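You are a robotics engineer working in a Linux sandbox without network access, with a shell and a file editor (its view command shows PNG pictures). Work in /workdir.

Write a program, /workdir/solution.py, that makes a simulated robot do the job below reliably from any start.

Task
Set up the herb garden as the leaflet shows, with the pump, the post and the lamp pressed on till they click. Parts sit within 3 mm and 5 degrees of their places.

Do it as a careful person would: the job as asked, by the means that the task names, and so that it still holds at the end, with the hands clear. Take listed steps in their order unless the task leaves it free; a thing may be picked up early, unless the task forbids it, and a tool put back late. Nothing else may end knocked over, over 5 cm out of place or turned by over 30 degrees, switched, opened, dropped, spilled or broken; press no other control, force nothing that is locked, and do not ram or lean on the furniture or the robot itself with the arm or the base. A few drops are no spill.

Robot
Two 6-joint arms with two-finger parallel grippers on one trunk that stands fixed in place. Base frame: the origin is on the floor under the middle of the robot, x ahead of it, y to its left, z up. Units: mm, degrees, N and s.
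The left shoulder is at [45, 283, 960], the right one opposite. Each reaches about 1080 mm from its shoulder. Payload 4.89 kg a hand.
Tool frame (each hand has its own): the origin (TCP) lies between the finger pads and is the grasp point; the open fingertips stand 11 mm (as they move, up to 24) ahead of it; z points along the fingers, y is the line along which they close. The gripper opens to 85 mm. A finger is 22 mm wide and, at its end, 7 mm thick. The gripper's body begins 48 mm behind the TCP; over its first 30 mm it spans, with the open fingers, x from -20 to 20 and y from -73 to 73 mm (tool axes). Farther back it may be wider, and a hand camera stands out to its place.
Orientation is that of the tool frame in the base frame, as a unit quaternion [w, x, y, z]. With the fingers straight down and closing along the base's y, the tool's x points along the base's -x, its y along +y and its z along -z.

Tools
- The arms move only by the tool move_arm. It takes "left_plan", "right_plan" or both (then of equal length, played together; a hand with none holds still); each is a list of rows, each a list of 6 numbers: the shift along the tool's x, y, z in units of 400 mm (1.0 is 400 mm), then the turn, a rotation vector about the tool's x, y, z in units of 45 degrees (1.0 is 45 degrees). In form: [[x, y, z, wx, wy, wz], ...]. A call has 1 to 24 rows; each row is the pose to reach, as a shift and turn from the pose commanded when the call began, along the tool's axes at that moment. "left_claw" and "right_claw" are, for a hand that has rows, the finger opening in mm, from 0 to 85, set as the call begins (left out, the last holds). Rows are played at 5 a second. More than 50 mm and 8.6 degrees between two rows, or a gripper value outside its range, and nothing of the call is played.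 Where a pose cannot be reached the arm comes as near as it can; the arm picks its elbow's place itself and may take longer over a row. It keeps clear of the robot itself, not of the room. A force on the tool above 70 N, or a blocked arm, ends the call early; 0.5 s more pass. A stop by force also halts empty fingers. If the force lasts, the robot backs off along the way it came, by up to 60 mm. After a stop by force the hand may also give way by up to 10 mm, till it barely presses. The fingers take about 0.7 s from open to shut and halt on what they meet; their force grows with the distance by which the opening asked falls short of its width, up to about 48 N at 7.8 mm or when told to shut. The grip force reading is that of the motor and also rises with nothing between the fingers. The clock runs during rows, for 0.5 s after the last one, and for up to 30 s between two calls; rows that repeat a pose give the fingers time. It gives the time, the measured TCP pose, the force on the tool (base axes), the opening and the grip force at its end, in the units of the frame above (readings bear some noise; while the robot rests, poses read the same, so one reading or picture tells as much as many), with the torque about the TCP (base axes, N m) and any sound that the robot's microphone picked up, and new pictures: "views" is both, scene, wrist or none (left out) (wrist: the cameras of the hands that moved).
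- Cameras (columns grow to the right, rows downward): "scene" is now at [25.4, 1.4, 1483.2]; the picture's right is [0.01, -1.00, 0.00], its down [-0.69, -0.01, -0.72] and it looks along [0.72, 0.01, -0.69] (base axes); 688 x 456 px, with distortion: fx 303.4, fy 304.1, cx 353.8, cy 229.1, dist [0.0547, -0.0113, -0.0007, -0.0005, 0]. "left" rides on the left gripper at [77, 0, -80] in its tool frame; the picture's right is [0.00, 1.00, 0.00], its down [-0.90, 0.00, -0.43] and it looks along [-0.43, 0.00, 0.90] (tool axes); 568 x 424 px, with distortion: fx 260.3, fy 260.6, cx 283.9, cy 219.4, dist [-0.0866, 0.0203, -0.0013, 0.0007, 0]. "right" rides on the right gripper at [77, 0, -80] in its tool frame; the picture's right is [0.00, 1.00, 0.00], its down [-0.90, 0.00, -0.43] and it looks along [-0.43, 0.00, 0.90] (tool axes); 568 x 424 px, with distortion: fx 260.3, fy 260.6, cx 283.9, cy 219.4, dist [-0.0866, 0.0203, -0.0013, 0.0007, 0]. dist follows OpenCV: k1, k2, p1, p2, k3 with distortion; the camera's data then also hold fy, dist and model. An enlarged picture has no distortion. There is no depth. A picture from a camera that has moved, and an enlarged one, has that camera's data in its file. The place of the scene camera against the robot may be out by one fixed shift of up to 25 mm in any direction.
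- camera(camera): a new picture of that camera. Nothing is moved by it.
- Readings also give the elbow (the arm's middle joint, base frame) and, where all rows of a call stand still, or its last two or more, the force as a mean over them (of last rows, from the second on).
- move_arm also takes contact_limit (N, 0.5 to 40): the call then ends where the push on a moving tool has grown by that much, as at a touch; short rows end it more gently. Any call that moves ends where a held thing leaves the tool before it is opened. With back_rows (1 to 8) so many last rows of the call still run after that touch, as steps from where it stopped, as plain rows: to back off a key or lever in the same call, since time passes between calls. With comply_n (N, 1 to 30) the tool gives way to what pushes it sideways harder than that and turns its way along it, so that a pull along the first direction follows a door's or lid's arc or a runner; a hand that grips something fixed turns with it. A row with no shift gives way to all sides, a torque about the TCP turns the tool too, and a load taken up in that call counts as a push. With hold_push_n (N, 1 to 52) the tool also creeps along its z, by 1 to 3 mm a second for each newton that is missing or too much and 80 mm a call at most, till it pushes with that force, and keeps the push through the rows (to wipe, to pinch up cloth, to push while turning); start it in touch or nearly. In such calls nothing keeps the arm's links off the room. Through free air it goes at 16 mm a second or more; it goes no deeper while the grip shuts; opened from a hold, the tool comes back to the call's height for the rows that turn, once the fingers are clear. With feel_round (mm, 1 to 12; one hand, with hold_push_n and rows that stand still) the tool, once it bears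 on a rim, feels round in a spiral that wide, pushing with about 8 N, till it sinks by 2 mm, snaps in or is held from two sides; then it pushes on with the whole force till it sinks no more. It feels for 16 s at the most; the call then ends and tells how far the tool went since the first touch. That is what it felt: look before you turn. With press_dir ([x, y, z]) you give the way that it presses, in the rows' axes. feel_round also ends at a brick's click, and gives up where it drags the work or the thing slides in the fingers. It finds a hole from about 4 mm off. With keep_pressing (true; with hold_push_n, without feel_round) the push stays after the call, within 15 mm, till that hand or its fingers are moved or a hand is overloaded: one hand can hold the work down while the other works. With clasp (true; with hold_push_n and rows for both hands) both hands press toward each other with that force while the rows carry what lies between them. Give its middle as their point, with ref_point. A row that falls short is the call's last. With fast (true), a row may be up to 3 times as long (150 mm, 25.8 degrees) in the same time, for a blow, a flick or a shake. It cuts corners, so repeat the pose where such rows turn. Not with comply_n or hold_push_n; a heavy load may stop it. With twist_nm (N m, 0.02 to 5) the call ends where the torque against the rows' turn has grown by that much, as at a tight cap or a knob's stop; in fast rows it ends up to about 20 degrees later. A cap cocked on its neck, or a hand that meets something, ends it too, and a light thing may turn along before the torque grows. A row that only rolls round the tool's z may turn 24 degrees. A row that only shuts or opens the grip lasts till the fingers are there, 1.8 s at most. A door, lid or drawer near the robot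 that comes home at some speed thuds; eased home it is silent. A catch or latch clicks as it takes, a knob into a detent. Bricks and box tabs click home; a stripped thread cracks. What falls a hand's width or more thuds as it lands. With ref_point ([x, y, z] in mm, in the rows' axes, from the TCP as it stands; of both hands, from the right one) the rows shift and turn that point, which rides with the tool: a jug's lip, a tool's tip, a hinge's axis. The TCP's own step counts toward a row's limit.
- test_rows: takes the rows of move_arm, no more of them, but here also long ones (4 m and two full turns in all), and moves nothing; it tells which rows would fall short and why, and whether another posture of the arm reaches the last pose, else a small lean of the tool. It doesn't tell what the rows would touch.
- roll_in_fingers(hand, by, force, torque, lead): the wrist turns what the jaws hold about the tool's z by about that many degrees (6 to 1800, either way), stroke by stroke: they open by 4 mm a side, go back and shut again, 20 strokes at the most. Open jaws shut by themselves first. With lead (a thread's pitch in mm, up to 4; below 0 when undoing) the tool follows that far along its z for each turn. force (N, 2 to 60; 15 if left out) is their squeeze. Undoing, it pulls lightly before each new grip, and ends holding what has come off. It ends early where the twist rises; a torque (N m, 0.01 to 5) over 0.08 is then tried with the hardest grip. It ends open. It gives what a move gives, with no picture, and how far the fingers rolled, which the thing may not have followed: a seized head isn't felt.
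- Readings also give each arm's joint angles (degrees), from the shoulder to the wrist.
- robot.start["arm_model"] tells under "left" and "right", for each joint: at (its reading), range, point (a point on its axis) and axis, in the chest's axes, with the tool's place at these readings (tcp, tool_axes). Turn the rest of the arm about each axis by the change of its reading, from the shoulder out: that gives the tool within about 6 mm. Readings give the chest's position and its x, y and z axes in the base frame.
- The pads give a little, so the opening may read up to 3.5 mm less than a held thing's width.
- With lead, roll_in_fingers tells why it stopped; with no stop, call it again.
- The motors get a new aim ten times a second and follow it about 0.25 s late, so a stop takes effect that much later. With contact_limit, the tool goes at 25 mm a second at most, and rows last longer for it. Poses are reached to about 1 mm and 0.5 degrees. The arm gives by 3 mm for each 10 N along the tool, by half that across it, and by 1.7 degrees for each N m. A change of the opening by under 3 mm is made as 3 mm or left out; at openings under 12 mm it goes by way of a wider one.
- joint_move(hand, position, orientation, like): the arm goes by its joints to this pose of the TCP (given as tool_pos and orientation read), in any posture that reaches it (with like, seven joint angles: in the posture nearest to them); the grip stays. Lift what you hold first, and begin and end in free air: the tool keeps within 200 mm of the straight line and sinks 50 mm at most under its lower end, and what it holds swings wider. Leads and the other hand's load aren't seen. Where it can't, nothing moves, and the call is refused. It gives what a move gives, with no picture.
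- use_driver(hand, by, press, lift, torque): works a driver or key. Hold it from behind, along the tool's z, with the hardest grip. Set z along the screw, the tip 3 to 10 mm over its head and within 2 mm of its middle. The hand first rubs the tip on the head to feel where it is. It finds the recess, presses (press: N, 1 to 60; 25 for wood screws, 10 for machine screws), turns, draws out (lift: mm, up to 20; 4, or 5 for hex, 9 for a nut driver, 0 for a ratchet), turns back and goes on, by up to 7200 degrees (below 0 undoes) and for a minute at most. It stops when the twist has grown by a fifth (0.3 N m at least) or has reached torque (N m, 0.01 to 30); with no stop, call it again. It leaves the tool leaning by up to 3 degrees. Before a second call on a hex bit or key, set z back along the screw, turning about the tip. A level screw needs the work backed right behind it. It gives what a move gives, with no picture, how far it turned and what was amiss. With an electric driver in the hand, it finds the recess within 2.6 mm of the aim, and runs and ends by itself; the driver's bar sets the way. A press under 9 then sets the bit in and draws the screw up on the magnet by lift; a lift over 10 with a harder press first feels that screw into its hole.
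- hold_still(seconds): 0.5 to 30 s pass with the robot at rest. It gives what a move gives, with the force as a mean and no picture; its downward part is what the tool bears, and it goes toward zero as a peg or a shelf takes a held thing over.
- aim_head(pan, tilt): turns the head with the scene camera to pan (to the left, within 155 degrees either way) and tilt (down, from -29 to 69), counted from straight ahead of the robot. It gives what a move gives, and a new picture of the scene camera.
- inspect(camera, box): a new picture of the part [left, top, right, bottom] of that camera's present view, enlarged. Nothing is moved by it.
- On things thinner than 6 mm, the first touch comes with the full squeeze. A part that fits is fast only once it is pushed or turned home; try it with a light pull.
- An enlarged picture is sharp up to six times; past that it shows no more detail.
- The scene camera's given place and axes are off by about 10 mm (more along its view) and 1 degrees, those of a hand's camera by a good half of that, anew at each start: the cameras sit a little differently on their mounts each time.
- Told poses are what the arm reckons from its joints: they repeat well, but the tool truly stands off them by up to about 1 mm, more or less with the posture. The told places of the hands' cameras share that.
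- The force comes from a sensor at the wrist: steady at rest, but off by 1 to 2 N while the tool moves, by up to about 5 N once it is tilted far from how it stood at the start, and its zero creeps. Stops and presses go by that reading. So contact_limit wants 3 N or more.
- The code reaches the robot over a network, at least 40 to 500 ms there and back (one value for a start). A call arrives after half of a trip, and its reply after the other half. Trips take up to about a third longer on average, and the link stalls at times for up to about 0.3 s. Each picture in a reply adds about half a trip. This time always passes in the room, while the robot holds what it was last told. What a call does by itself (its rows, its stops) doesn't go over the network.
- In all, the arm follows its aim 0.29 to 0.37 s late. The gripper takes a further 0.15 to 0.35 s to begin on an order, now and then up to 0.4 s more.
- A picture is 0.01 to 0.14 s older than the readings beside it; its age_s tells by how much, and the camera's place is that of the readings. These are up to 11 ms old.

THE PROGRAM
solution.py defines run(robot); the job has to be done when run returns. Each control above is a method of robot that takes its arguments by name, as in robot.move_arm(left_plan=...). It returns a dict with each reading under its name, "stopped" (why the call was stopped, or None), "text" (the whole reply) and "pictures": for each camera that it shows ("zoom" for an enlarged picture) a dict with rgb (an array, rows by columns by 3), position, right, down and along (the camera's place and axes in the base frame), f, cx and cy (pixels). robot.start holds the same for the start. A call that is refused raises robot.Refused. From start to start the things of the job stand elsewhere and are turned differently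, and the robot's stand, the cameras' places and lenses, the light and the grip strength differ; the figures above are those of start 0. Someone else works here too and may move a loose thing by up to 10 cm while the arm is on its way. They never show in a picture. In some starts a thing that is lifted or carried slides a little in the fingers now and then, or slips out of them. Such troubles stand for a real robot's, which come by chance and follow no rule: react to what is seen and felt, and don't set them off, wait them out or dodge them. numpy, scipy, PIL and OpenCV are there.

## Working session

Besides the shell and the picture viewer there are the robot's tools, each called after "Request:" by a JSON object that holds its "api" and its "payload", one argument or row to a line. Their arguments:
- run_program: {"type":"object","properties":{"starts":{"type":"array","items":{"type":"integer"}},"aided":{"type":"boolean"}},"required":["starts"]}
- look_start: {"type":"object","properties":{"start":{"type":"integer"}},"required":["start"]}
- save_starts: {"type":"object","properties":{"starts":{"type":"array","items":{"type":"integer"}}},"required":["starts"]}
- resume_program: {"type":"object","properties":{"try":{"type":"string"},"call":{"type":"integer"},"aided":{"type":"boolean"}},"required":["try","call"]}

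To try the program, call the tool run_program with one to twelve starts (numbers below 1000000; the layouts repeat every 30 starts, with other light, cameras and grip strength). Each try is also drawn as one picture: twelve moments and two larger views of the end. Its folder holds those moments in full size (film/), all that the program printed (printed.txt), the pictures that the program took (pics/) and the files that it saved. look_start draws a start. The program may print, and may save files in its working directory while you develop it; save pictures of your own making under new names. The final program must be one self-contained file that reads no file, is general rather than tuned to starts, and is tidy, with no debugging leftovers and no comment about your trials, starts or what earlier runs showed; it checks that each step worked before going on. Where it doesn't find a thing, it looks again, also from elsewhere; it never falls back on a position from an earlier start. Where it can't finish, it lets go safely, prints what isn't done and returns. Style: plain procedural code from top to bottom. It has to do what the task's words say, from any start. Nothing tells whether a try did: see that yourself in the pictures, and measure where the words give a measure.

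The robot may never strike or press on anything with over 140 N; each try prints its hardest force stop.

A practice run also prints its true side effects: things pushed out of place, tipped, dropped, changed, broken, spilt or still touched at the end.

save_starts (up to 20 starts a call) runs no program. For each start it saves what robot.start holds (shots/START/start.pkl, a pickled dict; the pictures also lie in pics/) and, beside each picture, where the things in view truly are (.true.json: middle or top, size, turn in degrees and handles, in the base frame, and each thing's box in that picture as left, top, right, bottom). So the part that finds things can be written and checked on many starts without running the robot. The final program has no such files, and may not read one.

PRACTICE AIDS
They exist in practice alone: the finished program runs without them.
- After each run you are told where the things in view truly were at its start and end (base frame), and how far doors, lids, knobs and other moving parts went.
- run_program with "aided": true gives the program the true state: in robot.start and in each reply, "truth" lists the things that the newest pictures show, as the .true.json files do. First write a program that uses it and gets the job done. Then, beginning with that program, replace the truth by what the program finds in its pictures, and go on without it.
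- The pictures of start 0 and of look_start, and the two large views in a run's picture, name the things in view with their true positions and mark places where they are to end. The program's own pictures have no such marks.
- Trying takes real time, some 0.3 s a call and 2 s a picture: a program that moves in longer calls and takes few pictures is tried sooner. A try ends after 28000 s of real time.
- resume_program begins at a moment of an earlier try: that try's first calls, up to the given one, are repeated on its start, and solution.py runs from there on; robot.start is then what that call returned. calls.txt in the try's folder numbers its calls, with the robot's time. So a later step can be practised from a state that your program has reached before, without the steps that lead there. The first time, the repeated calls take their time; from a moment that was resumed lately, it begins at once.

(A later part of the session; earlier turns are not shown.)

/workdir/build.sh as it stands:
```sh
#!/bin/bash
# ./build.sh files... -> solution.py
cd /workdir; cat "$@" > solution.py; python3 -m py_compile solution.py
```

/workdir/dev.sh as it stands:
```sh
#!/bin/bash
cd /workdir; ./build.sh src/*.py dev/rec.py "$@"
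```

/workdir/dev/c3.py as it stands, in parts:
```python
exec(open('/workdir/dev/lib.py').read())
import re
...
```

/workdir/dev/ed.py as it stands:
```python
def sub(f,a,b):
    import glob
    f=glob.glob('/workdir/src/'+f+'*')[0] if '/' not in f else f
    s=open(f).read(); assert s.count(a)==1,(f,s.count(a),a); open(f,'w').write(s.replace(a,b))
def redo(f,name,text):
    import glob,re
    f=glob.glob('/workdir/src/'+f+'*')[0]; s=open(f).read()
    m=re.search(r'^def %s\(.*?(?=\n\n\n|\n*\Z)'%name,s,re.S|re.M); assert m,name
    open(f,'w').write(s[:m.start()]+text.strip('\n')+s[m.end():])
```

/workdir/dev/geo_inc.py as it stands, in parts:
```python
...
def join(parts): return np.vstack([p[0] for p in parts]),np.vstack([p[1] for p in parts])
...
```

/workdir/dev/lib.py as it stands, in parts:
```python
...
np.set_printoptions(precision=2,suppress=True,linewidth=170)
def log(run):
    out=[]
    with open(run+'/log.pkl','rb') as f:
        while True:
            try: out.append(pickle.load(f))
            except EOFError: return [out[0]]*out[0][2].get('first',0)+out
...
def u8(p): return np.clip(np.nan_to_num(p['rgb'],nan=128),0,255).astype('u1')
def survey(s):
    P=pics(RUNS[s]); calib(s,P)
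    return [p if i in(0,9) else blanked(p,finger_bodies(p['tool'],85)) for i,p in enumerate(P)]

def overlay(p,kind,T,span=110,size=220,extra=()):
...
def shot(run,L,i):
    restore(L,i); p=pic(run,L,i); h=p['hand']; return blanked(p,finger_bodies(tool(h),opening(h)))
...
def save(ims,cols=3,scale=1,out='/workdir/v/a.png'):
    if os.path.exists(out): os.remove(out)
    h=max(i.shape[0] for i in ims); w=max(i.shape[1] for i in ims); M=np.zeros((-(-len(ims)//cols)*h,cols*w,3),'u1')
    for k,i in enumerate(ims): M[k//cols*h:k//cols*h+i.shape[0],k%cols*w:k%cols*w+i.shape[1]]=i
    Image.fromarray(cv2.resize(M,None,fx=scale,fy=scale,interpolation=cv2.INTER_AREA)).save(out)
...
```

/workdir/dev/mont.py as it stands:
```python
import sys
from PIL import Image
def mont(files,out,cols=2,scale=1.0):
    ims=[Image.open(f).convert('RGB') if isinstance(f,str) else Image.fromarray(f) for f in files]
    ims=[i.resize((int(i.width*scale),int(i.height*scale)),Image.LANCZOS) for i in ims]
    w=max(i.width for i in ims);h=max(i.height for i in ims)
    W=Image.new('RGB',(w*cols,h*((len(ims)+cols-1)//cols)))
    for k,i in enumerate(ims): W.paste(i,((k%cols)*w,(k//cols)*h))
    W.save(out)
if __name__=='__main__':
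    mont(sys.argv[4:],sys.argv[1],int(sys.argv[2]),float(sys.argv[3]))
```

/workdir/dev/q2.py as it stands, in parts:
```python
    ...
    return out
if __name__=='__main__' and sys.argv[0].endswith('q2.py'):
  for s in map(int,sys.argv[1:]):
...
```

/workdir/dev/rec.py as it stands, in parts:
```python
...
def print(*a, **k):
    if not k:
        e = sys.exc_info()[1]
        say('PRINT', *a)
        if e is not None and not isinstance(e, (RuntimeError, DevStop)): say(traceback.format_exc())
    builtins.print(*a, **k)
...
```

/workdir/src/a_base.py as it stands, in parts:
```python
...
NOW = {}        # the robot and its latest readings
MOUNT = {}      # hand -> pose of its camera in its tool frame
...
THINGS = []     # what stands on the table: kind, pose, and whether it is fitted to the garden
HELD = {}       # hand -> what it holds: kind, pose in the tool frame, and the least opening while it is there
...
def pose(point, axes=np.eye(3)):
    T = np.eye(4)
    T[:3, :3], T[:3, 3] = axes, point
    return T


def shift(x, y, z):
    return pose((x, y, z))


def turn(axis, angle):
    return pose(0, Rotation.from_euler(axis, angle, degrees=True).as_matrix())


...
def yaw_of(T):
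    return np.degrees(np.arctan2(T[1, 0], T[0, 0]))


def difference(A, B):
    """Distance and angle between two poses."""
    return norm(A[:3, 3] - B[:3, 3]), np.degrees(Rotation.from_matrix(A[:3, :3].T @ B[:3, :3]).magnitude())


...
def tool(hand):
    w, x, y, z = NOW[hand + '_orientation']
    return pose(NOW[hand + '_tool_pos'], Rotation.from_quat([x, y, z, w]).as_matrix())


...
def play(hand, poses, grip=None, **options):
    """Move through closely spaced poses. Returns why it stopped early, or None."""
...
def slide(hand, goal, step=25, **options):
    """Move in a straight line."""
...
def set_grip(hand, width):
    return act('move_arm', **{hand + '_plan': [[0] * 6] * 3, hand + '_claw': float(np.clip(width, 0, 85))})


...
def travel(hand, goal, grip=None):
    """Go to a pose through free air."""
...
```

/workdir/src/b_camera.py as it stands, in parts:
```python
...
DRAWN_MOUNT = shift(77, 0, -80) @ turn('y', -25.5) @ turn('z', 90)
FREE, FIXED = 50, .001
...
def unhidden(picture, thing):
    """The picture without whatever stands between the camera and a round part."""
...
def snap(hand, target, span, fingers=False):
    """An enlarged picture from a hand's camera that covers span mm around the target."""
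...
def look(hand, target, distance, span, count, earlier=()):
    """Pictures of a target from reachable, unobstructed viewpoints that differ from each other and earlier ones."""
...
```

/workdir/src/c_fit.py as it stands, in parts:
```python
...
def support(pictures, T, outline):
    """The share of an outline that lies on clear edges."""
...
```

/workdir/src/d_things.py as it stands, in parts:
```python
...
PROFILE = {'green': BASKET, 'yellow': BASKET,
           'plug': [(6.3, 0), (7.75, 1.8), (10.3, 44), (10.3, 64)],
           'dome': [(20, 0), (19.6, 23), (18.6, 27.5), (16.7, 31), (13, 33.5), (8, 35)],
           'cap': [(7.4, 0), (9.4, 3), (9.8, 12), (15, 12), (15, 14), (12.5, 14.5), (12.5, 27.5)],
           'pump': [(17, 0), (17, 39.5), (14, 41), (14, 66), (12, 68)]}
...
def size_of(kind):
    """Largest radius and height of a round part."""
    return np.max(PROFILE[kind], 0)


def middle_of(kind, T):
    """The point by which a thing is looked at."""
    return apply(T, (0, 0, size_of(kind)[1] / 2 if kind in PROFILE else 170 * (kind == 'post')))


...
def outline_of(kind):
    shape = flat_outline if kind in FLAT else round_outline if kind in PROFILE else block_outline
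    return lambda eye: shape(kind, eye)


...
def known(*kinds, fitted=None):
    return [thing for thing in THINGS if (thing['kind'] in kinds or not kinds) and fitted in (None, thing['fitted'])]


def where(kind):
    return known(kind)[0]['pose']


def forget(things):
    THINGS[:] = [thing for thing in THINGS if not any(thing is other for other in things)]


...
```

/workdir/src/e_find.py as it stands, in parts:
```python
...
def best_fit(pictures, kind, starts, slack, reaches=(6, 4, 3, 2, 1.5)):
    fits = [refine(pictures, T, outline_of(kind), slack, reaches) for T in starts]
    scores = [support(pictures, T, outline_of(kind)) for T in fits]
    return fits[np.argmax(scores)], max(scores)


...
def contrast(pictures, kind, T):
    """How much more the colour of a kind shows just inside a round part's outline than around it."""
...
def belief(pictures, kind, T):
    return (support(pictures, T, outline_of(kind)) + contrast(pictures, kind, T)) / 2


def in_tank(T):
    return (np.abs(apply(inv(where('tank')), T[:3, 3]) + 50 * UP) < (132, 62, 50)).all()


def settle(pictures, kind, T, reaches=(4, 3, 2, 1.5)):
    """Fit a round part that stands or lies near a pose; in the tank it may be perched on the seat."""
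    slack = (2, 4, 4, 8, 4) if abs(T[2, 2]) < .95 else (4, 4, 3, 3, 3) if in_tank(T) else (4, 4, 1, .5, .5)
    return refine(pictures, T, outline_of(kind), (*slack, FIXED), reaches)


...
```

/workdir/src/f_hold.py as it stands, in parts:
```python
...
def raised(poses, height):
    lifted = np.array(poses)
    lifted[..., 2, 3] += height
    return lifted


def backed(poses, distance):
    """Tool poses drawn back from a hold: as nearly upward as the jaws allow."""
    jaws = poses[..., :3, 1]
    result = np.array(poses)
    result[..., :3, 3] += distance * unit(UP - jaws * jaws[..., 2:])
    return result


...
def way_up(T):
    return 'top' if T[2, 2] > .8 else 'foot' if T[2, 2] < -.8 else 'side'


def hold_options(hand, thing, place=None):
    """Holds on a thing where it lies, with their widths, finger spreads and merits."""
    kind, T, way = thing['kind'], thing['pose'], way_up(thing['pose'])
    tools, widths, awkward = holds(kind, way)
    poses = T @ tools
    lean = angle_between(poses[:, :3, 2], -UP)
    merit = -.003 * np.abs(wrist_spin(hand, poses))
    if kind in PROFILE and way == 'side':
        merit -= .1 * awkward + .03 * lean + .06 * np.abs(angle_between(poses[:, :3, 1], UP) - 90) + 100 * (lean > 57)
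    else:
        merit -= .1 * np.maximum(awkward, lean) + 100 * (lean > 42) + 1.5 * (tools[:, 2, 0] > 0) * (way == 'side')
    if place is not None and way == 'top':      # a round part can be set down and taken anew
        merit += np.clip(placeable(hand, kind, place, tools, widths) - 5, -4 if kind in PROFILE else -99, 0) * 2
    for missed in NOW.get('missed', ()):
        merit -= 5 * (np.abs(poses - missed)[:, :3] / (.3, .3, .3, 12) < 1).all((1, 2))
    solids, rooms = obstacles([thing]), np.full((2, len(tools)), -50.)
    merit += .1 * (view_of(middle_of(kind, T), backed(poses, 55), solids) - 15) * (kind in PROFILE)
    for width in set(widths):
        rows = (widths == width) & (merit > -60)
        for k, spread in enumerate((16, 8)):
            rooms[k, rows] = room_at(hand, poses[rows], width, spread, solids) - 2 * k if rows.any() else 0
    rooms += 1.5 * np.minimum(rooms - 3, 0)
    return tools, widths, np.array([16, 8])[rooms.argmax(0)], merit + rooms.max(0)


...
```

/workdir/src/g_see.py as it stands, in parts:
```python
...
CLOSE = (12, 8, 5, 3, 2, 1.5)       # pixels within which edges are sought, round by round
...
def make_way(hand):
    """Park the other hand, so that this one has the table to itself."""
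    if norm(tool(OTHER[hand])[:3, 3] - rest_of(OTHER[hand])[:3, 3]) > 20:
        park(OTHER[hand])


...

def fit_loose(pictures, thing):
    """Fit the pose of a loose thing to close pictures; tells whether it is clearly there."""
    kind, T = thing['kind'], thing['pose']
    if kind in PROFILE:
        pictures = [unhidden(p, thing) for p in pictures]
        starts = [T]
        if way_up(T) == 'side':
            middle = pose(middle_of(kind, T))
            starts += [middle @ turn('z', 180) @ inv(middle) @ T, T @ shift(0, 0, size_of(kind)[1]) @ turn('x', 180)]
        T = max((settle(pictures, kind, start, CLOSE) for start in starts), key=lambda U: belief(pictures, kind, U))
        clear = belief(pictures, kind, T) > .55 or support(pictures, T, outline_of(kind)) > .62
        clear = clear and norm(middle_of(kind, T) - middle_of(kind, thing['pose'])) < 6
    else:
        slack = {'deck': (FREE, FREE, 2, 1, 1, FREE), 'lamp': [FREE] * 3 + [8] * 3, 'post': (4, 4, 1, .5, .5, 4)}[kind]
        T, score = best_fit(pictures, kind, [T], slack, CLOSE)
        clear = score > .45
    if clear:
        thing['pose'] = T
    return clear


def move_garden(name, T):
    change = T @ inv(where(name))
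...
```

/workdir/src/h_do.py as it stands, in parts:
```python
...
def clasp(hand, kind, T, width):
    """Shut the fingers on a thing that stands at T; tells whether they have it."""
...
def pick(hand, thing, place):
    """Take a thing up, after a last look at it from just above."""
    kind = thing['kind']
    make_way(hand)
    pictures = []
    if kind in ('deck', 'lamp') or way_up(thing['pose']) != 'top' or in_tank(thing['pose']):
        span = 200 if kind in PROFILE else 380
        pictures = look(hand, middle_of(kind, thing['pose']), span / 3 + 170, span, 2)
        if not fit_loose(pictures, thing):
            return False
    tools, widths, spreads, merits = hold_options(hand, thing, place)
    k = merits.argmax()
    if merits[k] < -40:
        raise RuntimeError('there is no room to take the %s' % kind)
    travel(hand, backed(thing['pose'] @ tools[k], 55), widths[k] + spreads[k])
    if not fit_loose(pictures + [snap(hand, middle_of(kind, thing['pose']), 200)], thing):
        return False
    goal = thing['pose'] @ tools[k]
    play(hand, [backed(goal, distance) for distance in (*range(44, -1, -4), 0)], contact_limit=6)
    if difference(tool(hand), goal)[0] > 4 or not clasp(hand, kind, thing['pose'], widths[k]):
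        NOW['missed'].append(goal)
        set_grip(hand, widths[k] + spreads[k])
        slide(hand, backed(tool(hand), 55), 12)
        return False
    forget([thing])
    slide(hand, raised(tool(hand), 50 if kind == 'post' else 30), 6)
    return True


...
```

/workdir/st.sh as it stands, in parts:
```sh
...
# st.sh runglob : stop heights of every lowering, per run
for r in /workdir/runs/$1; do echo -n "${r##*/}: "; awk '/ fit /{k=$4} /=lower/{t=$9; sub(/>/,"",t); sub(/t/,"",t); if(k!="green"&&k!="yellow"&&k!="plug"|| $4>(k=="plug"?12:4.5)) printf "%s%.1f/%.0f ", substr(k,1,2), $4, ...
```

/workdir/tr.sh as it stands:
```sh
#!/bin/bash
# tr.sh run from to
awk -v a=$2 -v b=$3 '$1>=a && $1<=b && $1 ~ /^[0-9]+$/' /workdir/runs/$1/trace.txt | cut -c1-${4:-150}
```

```bash
cd /workdir && cat > dev/f1.py <<'EOF'
exec(open('/workdir/dev/lib.py').read())
import re
ims=[]
for run in sorted(glob.glob('/workdir/runs/028*')):
    L=log(run); out=[]
    for ln in open(run+'/trace.txt'):
        m=re.match(r'\s*(\d+)\s+\d+\s+=fit_loose (\w+) dome<(\S+) (\S+) (\S+) y\S+ t(\S+)>',ln)
        if not m: continue
        n=int(m[1])-1; p=shot(run,L,n); xy=np.array([float(m[3]),float(m[4])])
        th=min(known('dome',fitted=False),key=lambda t:norm(t['pose'][:2,3]-xy)); T=th['pose']
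        if way_up(T)=='side': continue
        P=[unhidden(p,th)]
        r=[]
        for S in (T,T@shift(0,0,35)@turn('x',180)):
            U=settle(P,'dome',S,CLOSE); r.append((support(P,U,outline_of('dome')),contrast(P,'dome',U),norm(middle_of('dome',U)-middle_of('dome',T)),U))
        out.append('%d%s%s %.2f/%.2f(%.0f) v %.2f/%.2f(%.0f)'%(n,m[2][0],way_up(T)[0],*r[0][:3],*r[1][:3]))
        if m[2]=='False' or r[1][0]+r[1][1]>r[0][0]+r[0][1]-.1:
            ims.append(cv2.putText(overlay(P[0],'dome',r[0][3],90,200),run[-2:]+':%d'%n,(2,14),0,.5,(255,0,0)))
    print(run[-2:],'; '.join(out).replace('0.','.'))
save(ims,6,1)
EOF
export OMP_NUM_THREADS=1; python3 dev/f1.py
```

```text
36 283Tt .70/.88(1) v .29/.39(1); 294Tt .55/.83(0) v .28/.40(2); 305Tt .69/.85(0) v .23/.49(1); 316Tt .42/.83(1) v .26/.40(2); 328Tt .64/.84(1) v .26/.38(2)
42 261Tt .64/.64(1) v .31/.38(1); 273Tt .50/.81(1) v .28/.33(1); 284Tt .70/.81(1) v .25/.40(0); 296Tt .53/.75(1) v .25/.43(2); 308Tt .46/.83(2) v .70/.92(6); 316Tt .39/.74(3) v .33/.87(4); 367Ft .17/.18(2) v .54/.83(5); 378Tf .52/.85(1) v .38/.52(3); 380Tf .49/.63(1) v .37/.52(4)
63 221Ft .45/.60(2) v .26/.44(1); 229Tt .80/.67(0) v .27/.26(1); 240Tt .63/.65(1) v .25/.45(1); 252Tt .59/.60(1) v .26/.41(2); 267Tt .51/.65(2) v .27/.40(2); 278Tt .45/.68(1) v .27/.41(3); 321Tt .56/.80(1) v .26/.43(1)
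66 290Tt .79/.86(1) v .33/.38(0); 302Tt .72/.78(2) v .24/.41(1); 313Tt .66/.85(2) v .30/.49(1); 326Tt .59/.70(3) v .24/.47(1); 337Tt .53/.88(1) v .28/.41(2); 349Tt .65/.88(1) v .27/.40(2)
74 307Tt .61/.95(4) v .33/.49(1); 318Ft .29/.38(6) v .28/.32(3); 328Ff .25/.41(3) v .77/.84(3); 337Tt .64/.66(3) v .22/.42(2); 348Tt .45/.83(4) v .21/.42(3); 370Tt .56/.67(2) v .25/.39(1); 386Ft .31/.74(2) v .28/.35(2); 397Ff .24/.53(3) v .59/.67(4); 405Tt .68/.83(1) v .26/.33(1); 473Ff .34/.81(6) v .16/.33(5)
76 253Tt .75/.64(0) v .33/.39(0); 264Tt .53/.71(1) v .33/.53(2); 275Tt .72/.89(1) v .30/.31(1); 286Tt .68/.89(0) v .32/.37(2); 298Tt .77/.93(1) v .26/.41(1); 310Tt .68/.95(1) v .26/.50(0)
83 234Tt .69/1.00(1) v .35/.80(3); 247Tt .55/.67(1) v .34/.62(3); 260Tt .79/.85(0) v .27/.35(0); 273Tt .80/.96(1) v .19/.93(6); 281Tt .76/.81(1) v .23/.42(2); 294Tf .69/.64(1) v .47/.69(5); 296Tf .63/.77(0) v .50/.66(6)
88 249Tt .47/.82(1) v .31/.47(1); 260Ft .37/.46(4) v .31/.34(1); 270Ft .43/.46(4) v .28/.36(0); 279Tt .43/.81(1) v .31/.40(1); 290Tt .53/.73(1) v .29/.36(1); 301Tt .40/.74(2) v .26/.35(2); 328Tt .56/.87(5) v .26/.72(2)
```

View /workdir/v/a.png

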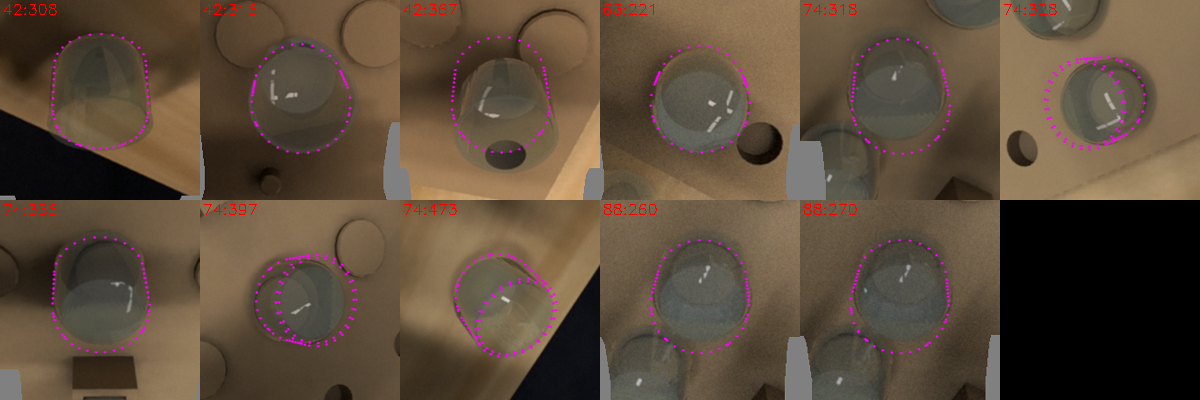

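```bash
cd /workdir && cat > /tmp/e.py <<'EOF'
exec(open('/workdir/dev/ed.py').read())
redo('g','fit_loose','''
def fit_loose(pictures, thing):
    """Fit the pose of a loose thing to close pictures, also end for end; tells whether it is clearly there."""
    kind, T = thing['kind'], thing['pose']
    if kind in PROFILE:
        pictures = [unhidden(p, thing) for p in pictures]
        middle = pose(middle_of(kind, T))
        starts = [T, T @ shift(0, 0, size_of(kind)[1]) @ turn('x', 180)]
        if way_up(T) == 'side':
            starts.append(middle @ turn('z', 180) @ inv(middle) @ T)
        fits = [settle(pictures, kind, start, CLOSE) for start in starts]
        T = max(fits, key=lambda U: belief(pictures, kind, U) + .03 * (U is fits[0]))
        clear = belief(pictures, kind, T) > (.4 if kind == 'dome' else .55) or support(pictures, T, outline_of(kind)) > .62
        clear = clear and norm(middle_of(kind, T) - middle[:3, 3]) < 8
    else:
        slack = {'deck': (FREE, FREE, 2, 1, 1, FREE), 'lamp': [FREE] * 3 + [8] * 3, 'post': (4, 4, 1, .5, .5, 4)}[kind]
        T, score = best_fit(pictures, kind, [T], slack, CLOSE)
        clear = score > .45
    if clear:
        thing['pose'] = T
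    return clear
''')
redo('h','pick','''
def approach(hand, thing, place, wary):
    """Go just above the best hold on a thing, if wary after a look from around. Returns pose, width and spread, or None."""
    kind, pictures = thing['kind'], []
    if wary:
        span = 200 if kind in PROFILE else 380
        pictures = look(hand, middle_of(kind, thing['pose']), span / 3 + 170, span, 2)
        if not fit_loose(pictures, thing):
            return None
    before = thing['pose']
    hold, width, spread, merit = max(zip(*hold_options(hand, thing, place)), key=lambda option: option[3])
    if merit < -40:
        raise RuntimeError('there is no room to take the %s' % kind)
    travel(hand, backed(before @ hold, 55), width + spread)
    if fit_loose(pictures + [snap(hand, middle_of(kind, before), 200)], thing) and before[:3, 2] @ thing['pose'][:3, 2] > 0:
        return thing['pose'] @ hold, width, spread
    return None if wary else approach(hand, thing, place, True)


def pick(hand, thing, place):
    """Take a thing up; tells whether the hand has it."""
    kind, T = thing['kind'], thing['pose']
    make_way(hand)
    found = approach(hand, thing, place, kind in ('deck', 'lamp') or way_up(T) != 'top' or in_tank(T))
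    if not found:
        return False
    goal, width, spread = found
    play(hand, [backed(goal, distance) for distance in (*range(44, -1, -4), 0)], contact_limit=6)
    if difference(tool(hand), goal)[0] > 4 or not clasp(hand, kind, thing['pose'], width):
        NOW['missed'].append(goal)
        set_grip(hand, width + spread)
        slide(hand, backed(tool(hand), 55), 12)
        return False
    forget([thing])
    slide(hand, raised(tool(hand), 50 if kind == 'post' else 30), 6)
    return True
''')
sub('f',"NOW.get('missed', ())","NOW['missed']")
EOF
python3 /tmp/e.py; sed -i "s/^def log(run):/NOW['missed']=[]\ndef log(run):/" dev/lib.py
cat > dev/f2.py <<'EOF'
exec(open('/workdir/dev/lib.py').read())
import re
for run in sorted(glob.glob('/workdir/runs/028*')):
    L=log(run); out=[]; worst={}
    for ln in open(run+'/trace.txt'):
        m=re.match(r'\s*(\d+)\s+\d+\s+=fit_loose (\w+) (\w+)<(\S+) (\S+) (\S+) y\S+ t(\S+)>',ln)
        if not m or m[3] not in PROFILE: continue
        kind=m[3]; n=int(m[1])-1; p=shot(run,L,n); xy=np.array([float(m[4]),float(m[5])])
        th=min(known(kind,fitted=False),key=lambda t:norm(t['pose'][:2,3]-xy)); T=th['pose']
        if way_up(T)=='side': continue
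        P=[unhidden(p,th)]
        r=[belief(P,kind,settle(P,kind,S,CLOSE)) for S in (T,T@shift(0,0,size_of(kind)[1])@turn('x',180))]
        if r[0]-r[1]<worst.get(kind,(9,))[0]: worst[kind]=(r[0]-r[1],n,r[0],m[2][0])
    print(run[-2:],'; '.join('%s %.2f@%d(%.2f%s)'%(k,*v) for k,v in worst.items()).replace('0.','.'))
EOF
export OMP_NUM_THREADS=1; python3 dev/f2.py
```

```text
36 green .60@93(.87T); yellow .57@160(.84T); plug .20@189(.76T); dome .29@316(.62T); cap .19@340(.81T)
42 green .45@137(.85T); yellow .65@162(.78T); plug .18@205(.85T); dome -.51@367(.17F); cap .19@416(.84T)
63 green .49@86(.80T); yellow .54@132(.77T); plug .13@191(.71T); dome .17@221(.52F); cap .12@333(.77T)
66 green .55@134(.87T); yellow .35@188(.78T); plug .17@260(.85T); dome .29@326(.64T); cap .16@361(.84T)
74 pump .22@57(.59T); green .02@151(.44F); yellow .00@170(.38F); plug -.51@274(.10F); dome -.48@328(.33F)
76 green .04@132(.34F); yellow .55@152(.82T); plug .14@237(.84T); dome .19@264(.62T); cap .18@321(.81T)
83 green .45@92(.83T); yellow .45@129(.83T); plug .16@154(.93T); dome .09@294(.67T); cap .34@322(.84T)
88 green .46@112(.79T); yellow .52@146(.84T); plug .12@203(.84T); dome .09@260(.41F); cap .29@339(.78T)
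```

```bash
cd /workdir && cat > dev/replay.py <<'EOF'
exec(open('/workdir/dev/lib.py').read())
class Replay:
    def __init__(s,run):
        s.run=run; s.L=log(run); s.n=0; s.start=s.reply()
    def reply(s):
        d=dict(s.L[s.n][2]); d['pictures']={c:dict(p,rgb=np.array(Image.open(s.run+'/'+p['file']))) for c,p in d['pictures'].items()}; s.n+=1; return d
    def __getattr__(s,name):
        def g(**kw):
            assert s.L[s.n][0]==name,(s.n,name); return s.reply()
        return g
if __name__=='__main__':
  for run in sys.argv[1:]:
    robot=Replay('/workdir/runs/'+run); THINGS.clear(); HELD.clear(); NOW.clear()
    NOW.update(robot.start, robot=robot, sounds=[], missed=[]); MOUNT.update(left=DRAWN_MOUNT, right=DRAWN_MOUNT)
    t=time.time(); survey(); print(run,'%.0fs'%(time.time()-t),robot.n,[(t['kind'][:2],way_up(t['pose'])[0]) for t in THINGS if t['kind'] in('dome','pump')],len(THINGS),where('tank')[:3,3],yaw_of(where('tank')))
EOF
sed -i 's/^def survey(s):/def survey_data(s):/' dev/lib.py
export OMP_NUM_THREADS=1; (python3 dev/replay.py 028_start74 028_start63 & python3 dev/replay.py 028_start42 028_start88; wait); grep -h "find_large.*tank" runs/028_start{74,63,42,88}/trace.txt; ./tr.sh 028_start76 126 146 130
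```

```text
028_start42 13s 26 [('pu', 's'), ('do', 't'), ('do', 't'), ('do', 't'), ('do', 't'), ('do', 'f')] 25 [815.71  59.42 824.34] 7.526777113493835
028_start88 14s 26 [('pu', 's'), ('do', 't'), ('do', 's'), ('do', 't'), ('do', 't'), ('do', 't')] 25 [796.07 -19.74 824.41] -102.32834510746764
028_start74 14s 25 [('pu', 's'), ('do', 't'), ('do', 't'), ('do', 't'), ('do', 't'), ('do', 'f')] 25 [811.02  68.04 826.22] -177.13622803051493
028_start63 13s 26 [('pu', 's'), ('do', 't'), ('do', 't'), ('do', 't'), ('do', 's'), ('do', 't')] 25 [722.21  92.58 824.95] -174.80708899515372
 25   44 =find_large True tank [<814.9 69.5 825.7 y-177.0 t0.0> 0.54]
 26   41 =find_large True tank [<721.6 92.4 824.4 y-174.7 t0.0> 0.70]
 26   48 =find_large True tank [<815.2 59.6 822.1 y7.6 t0.0> 0.67]
 26   48 =find_large True tank [<795.6 -20.1 824.2 y-102.2 t0.0> 0.73]
127  309    =fit_load 0.95 green<9.8 -0.0 71.0 y-164.9 t168.2>
127  309    =fit_garden True <831.4 36.8 824.9 y7.2 t0.0> s0.86
128  310   =line_up <826.5 56.1 853.3 y-113.1 t168.2> 
129  315   =lower 2.10 <826.6 56.2 855.4 y-113.3 t168.1> F[ 0.1  0.  -0.6] w34.0 g22
130  318  =release <828.7 60.7 783.9 y51.9 t0.1> <827.0 56.0 910.2 y-113.3 t168.1> F[-0.2 -0.4 -1.1] w44.0 g0
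131  318  =sits <828.4 60.7 781.8 y7.2 t0.0> s0.86 [-0.2 -0.4 -0.3  0.1 -0.1 -0. ]
131  318 =fit True 
131  318 fit green [85 24]
131  318  =choose [right green<655.7 -240.0 729.8 y0.0 t0.2>] 
131  318  pick right green<655.7 -240.0 729.8 y0.0 t0.2> <912.8 71.2 781.8 y7.2 t0.0>
133  323   =fit_loose False green<655.7 -240.0 729.8 y0.0 t0.2> s0.32 b0.34
133  323  =pick False 
133  323  search right green [ 655.6 -240.1  758.6]
133  323   seen_near right green [ 655.6 -240.1  758.6]
139  333    =list_parts None [green<659.8 -241.3 729.8 y0.0 t0.1>]
139  333   =seen_near True 
139  333  =choose [right green<659.8 -241.3 729.8 y0.0 t0.1>] 
139  333  pick right green<659.8 -241.3 729.8 y0.0 t0.1> <912.8 71.2 781.8 y7.2 t0.0>
141  340   =fit_loose True green<660.0 -241.4 729.9 y-0.0 t0.1> s0.73 b0.87
143  345   =clasp True <670.1 -241.4 801.0 y179.7 t156.1> F[-0.3 -1.   0.2] w33.7 g18
144  347  =pick True 
144  347  =well_held True 
144  347  insert right green [85 24]
```

```bash
cd /workdir && ./dev.sh && cp solution.py dev/sol_029.py; python3 -c "import ast;ast.parse(open('solution.py').read())"
```

```text
(no output)
```

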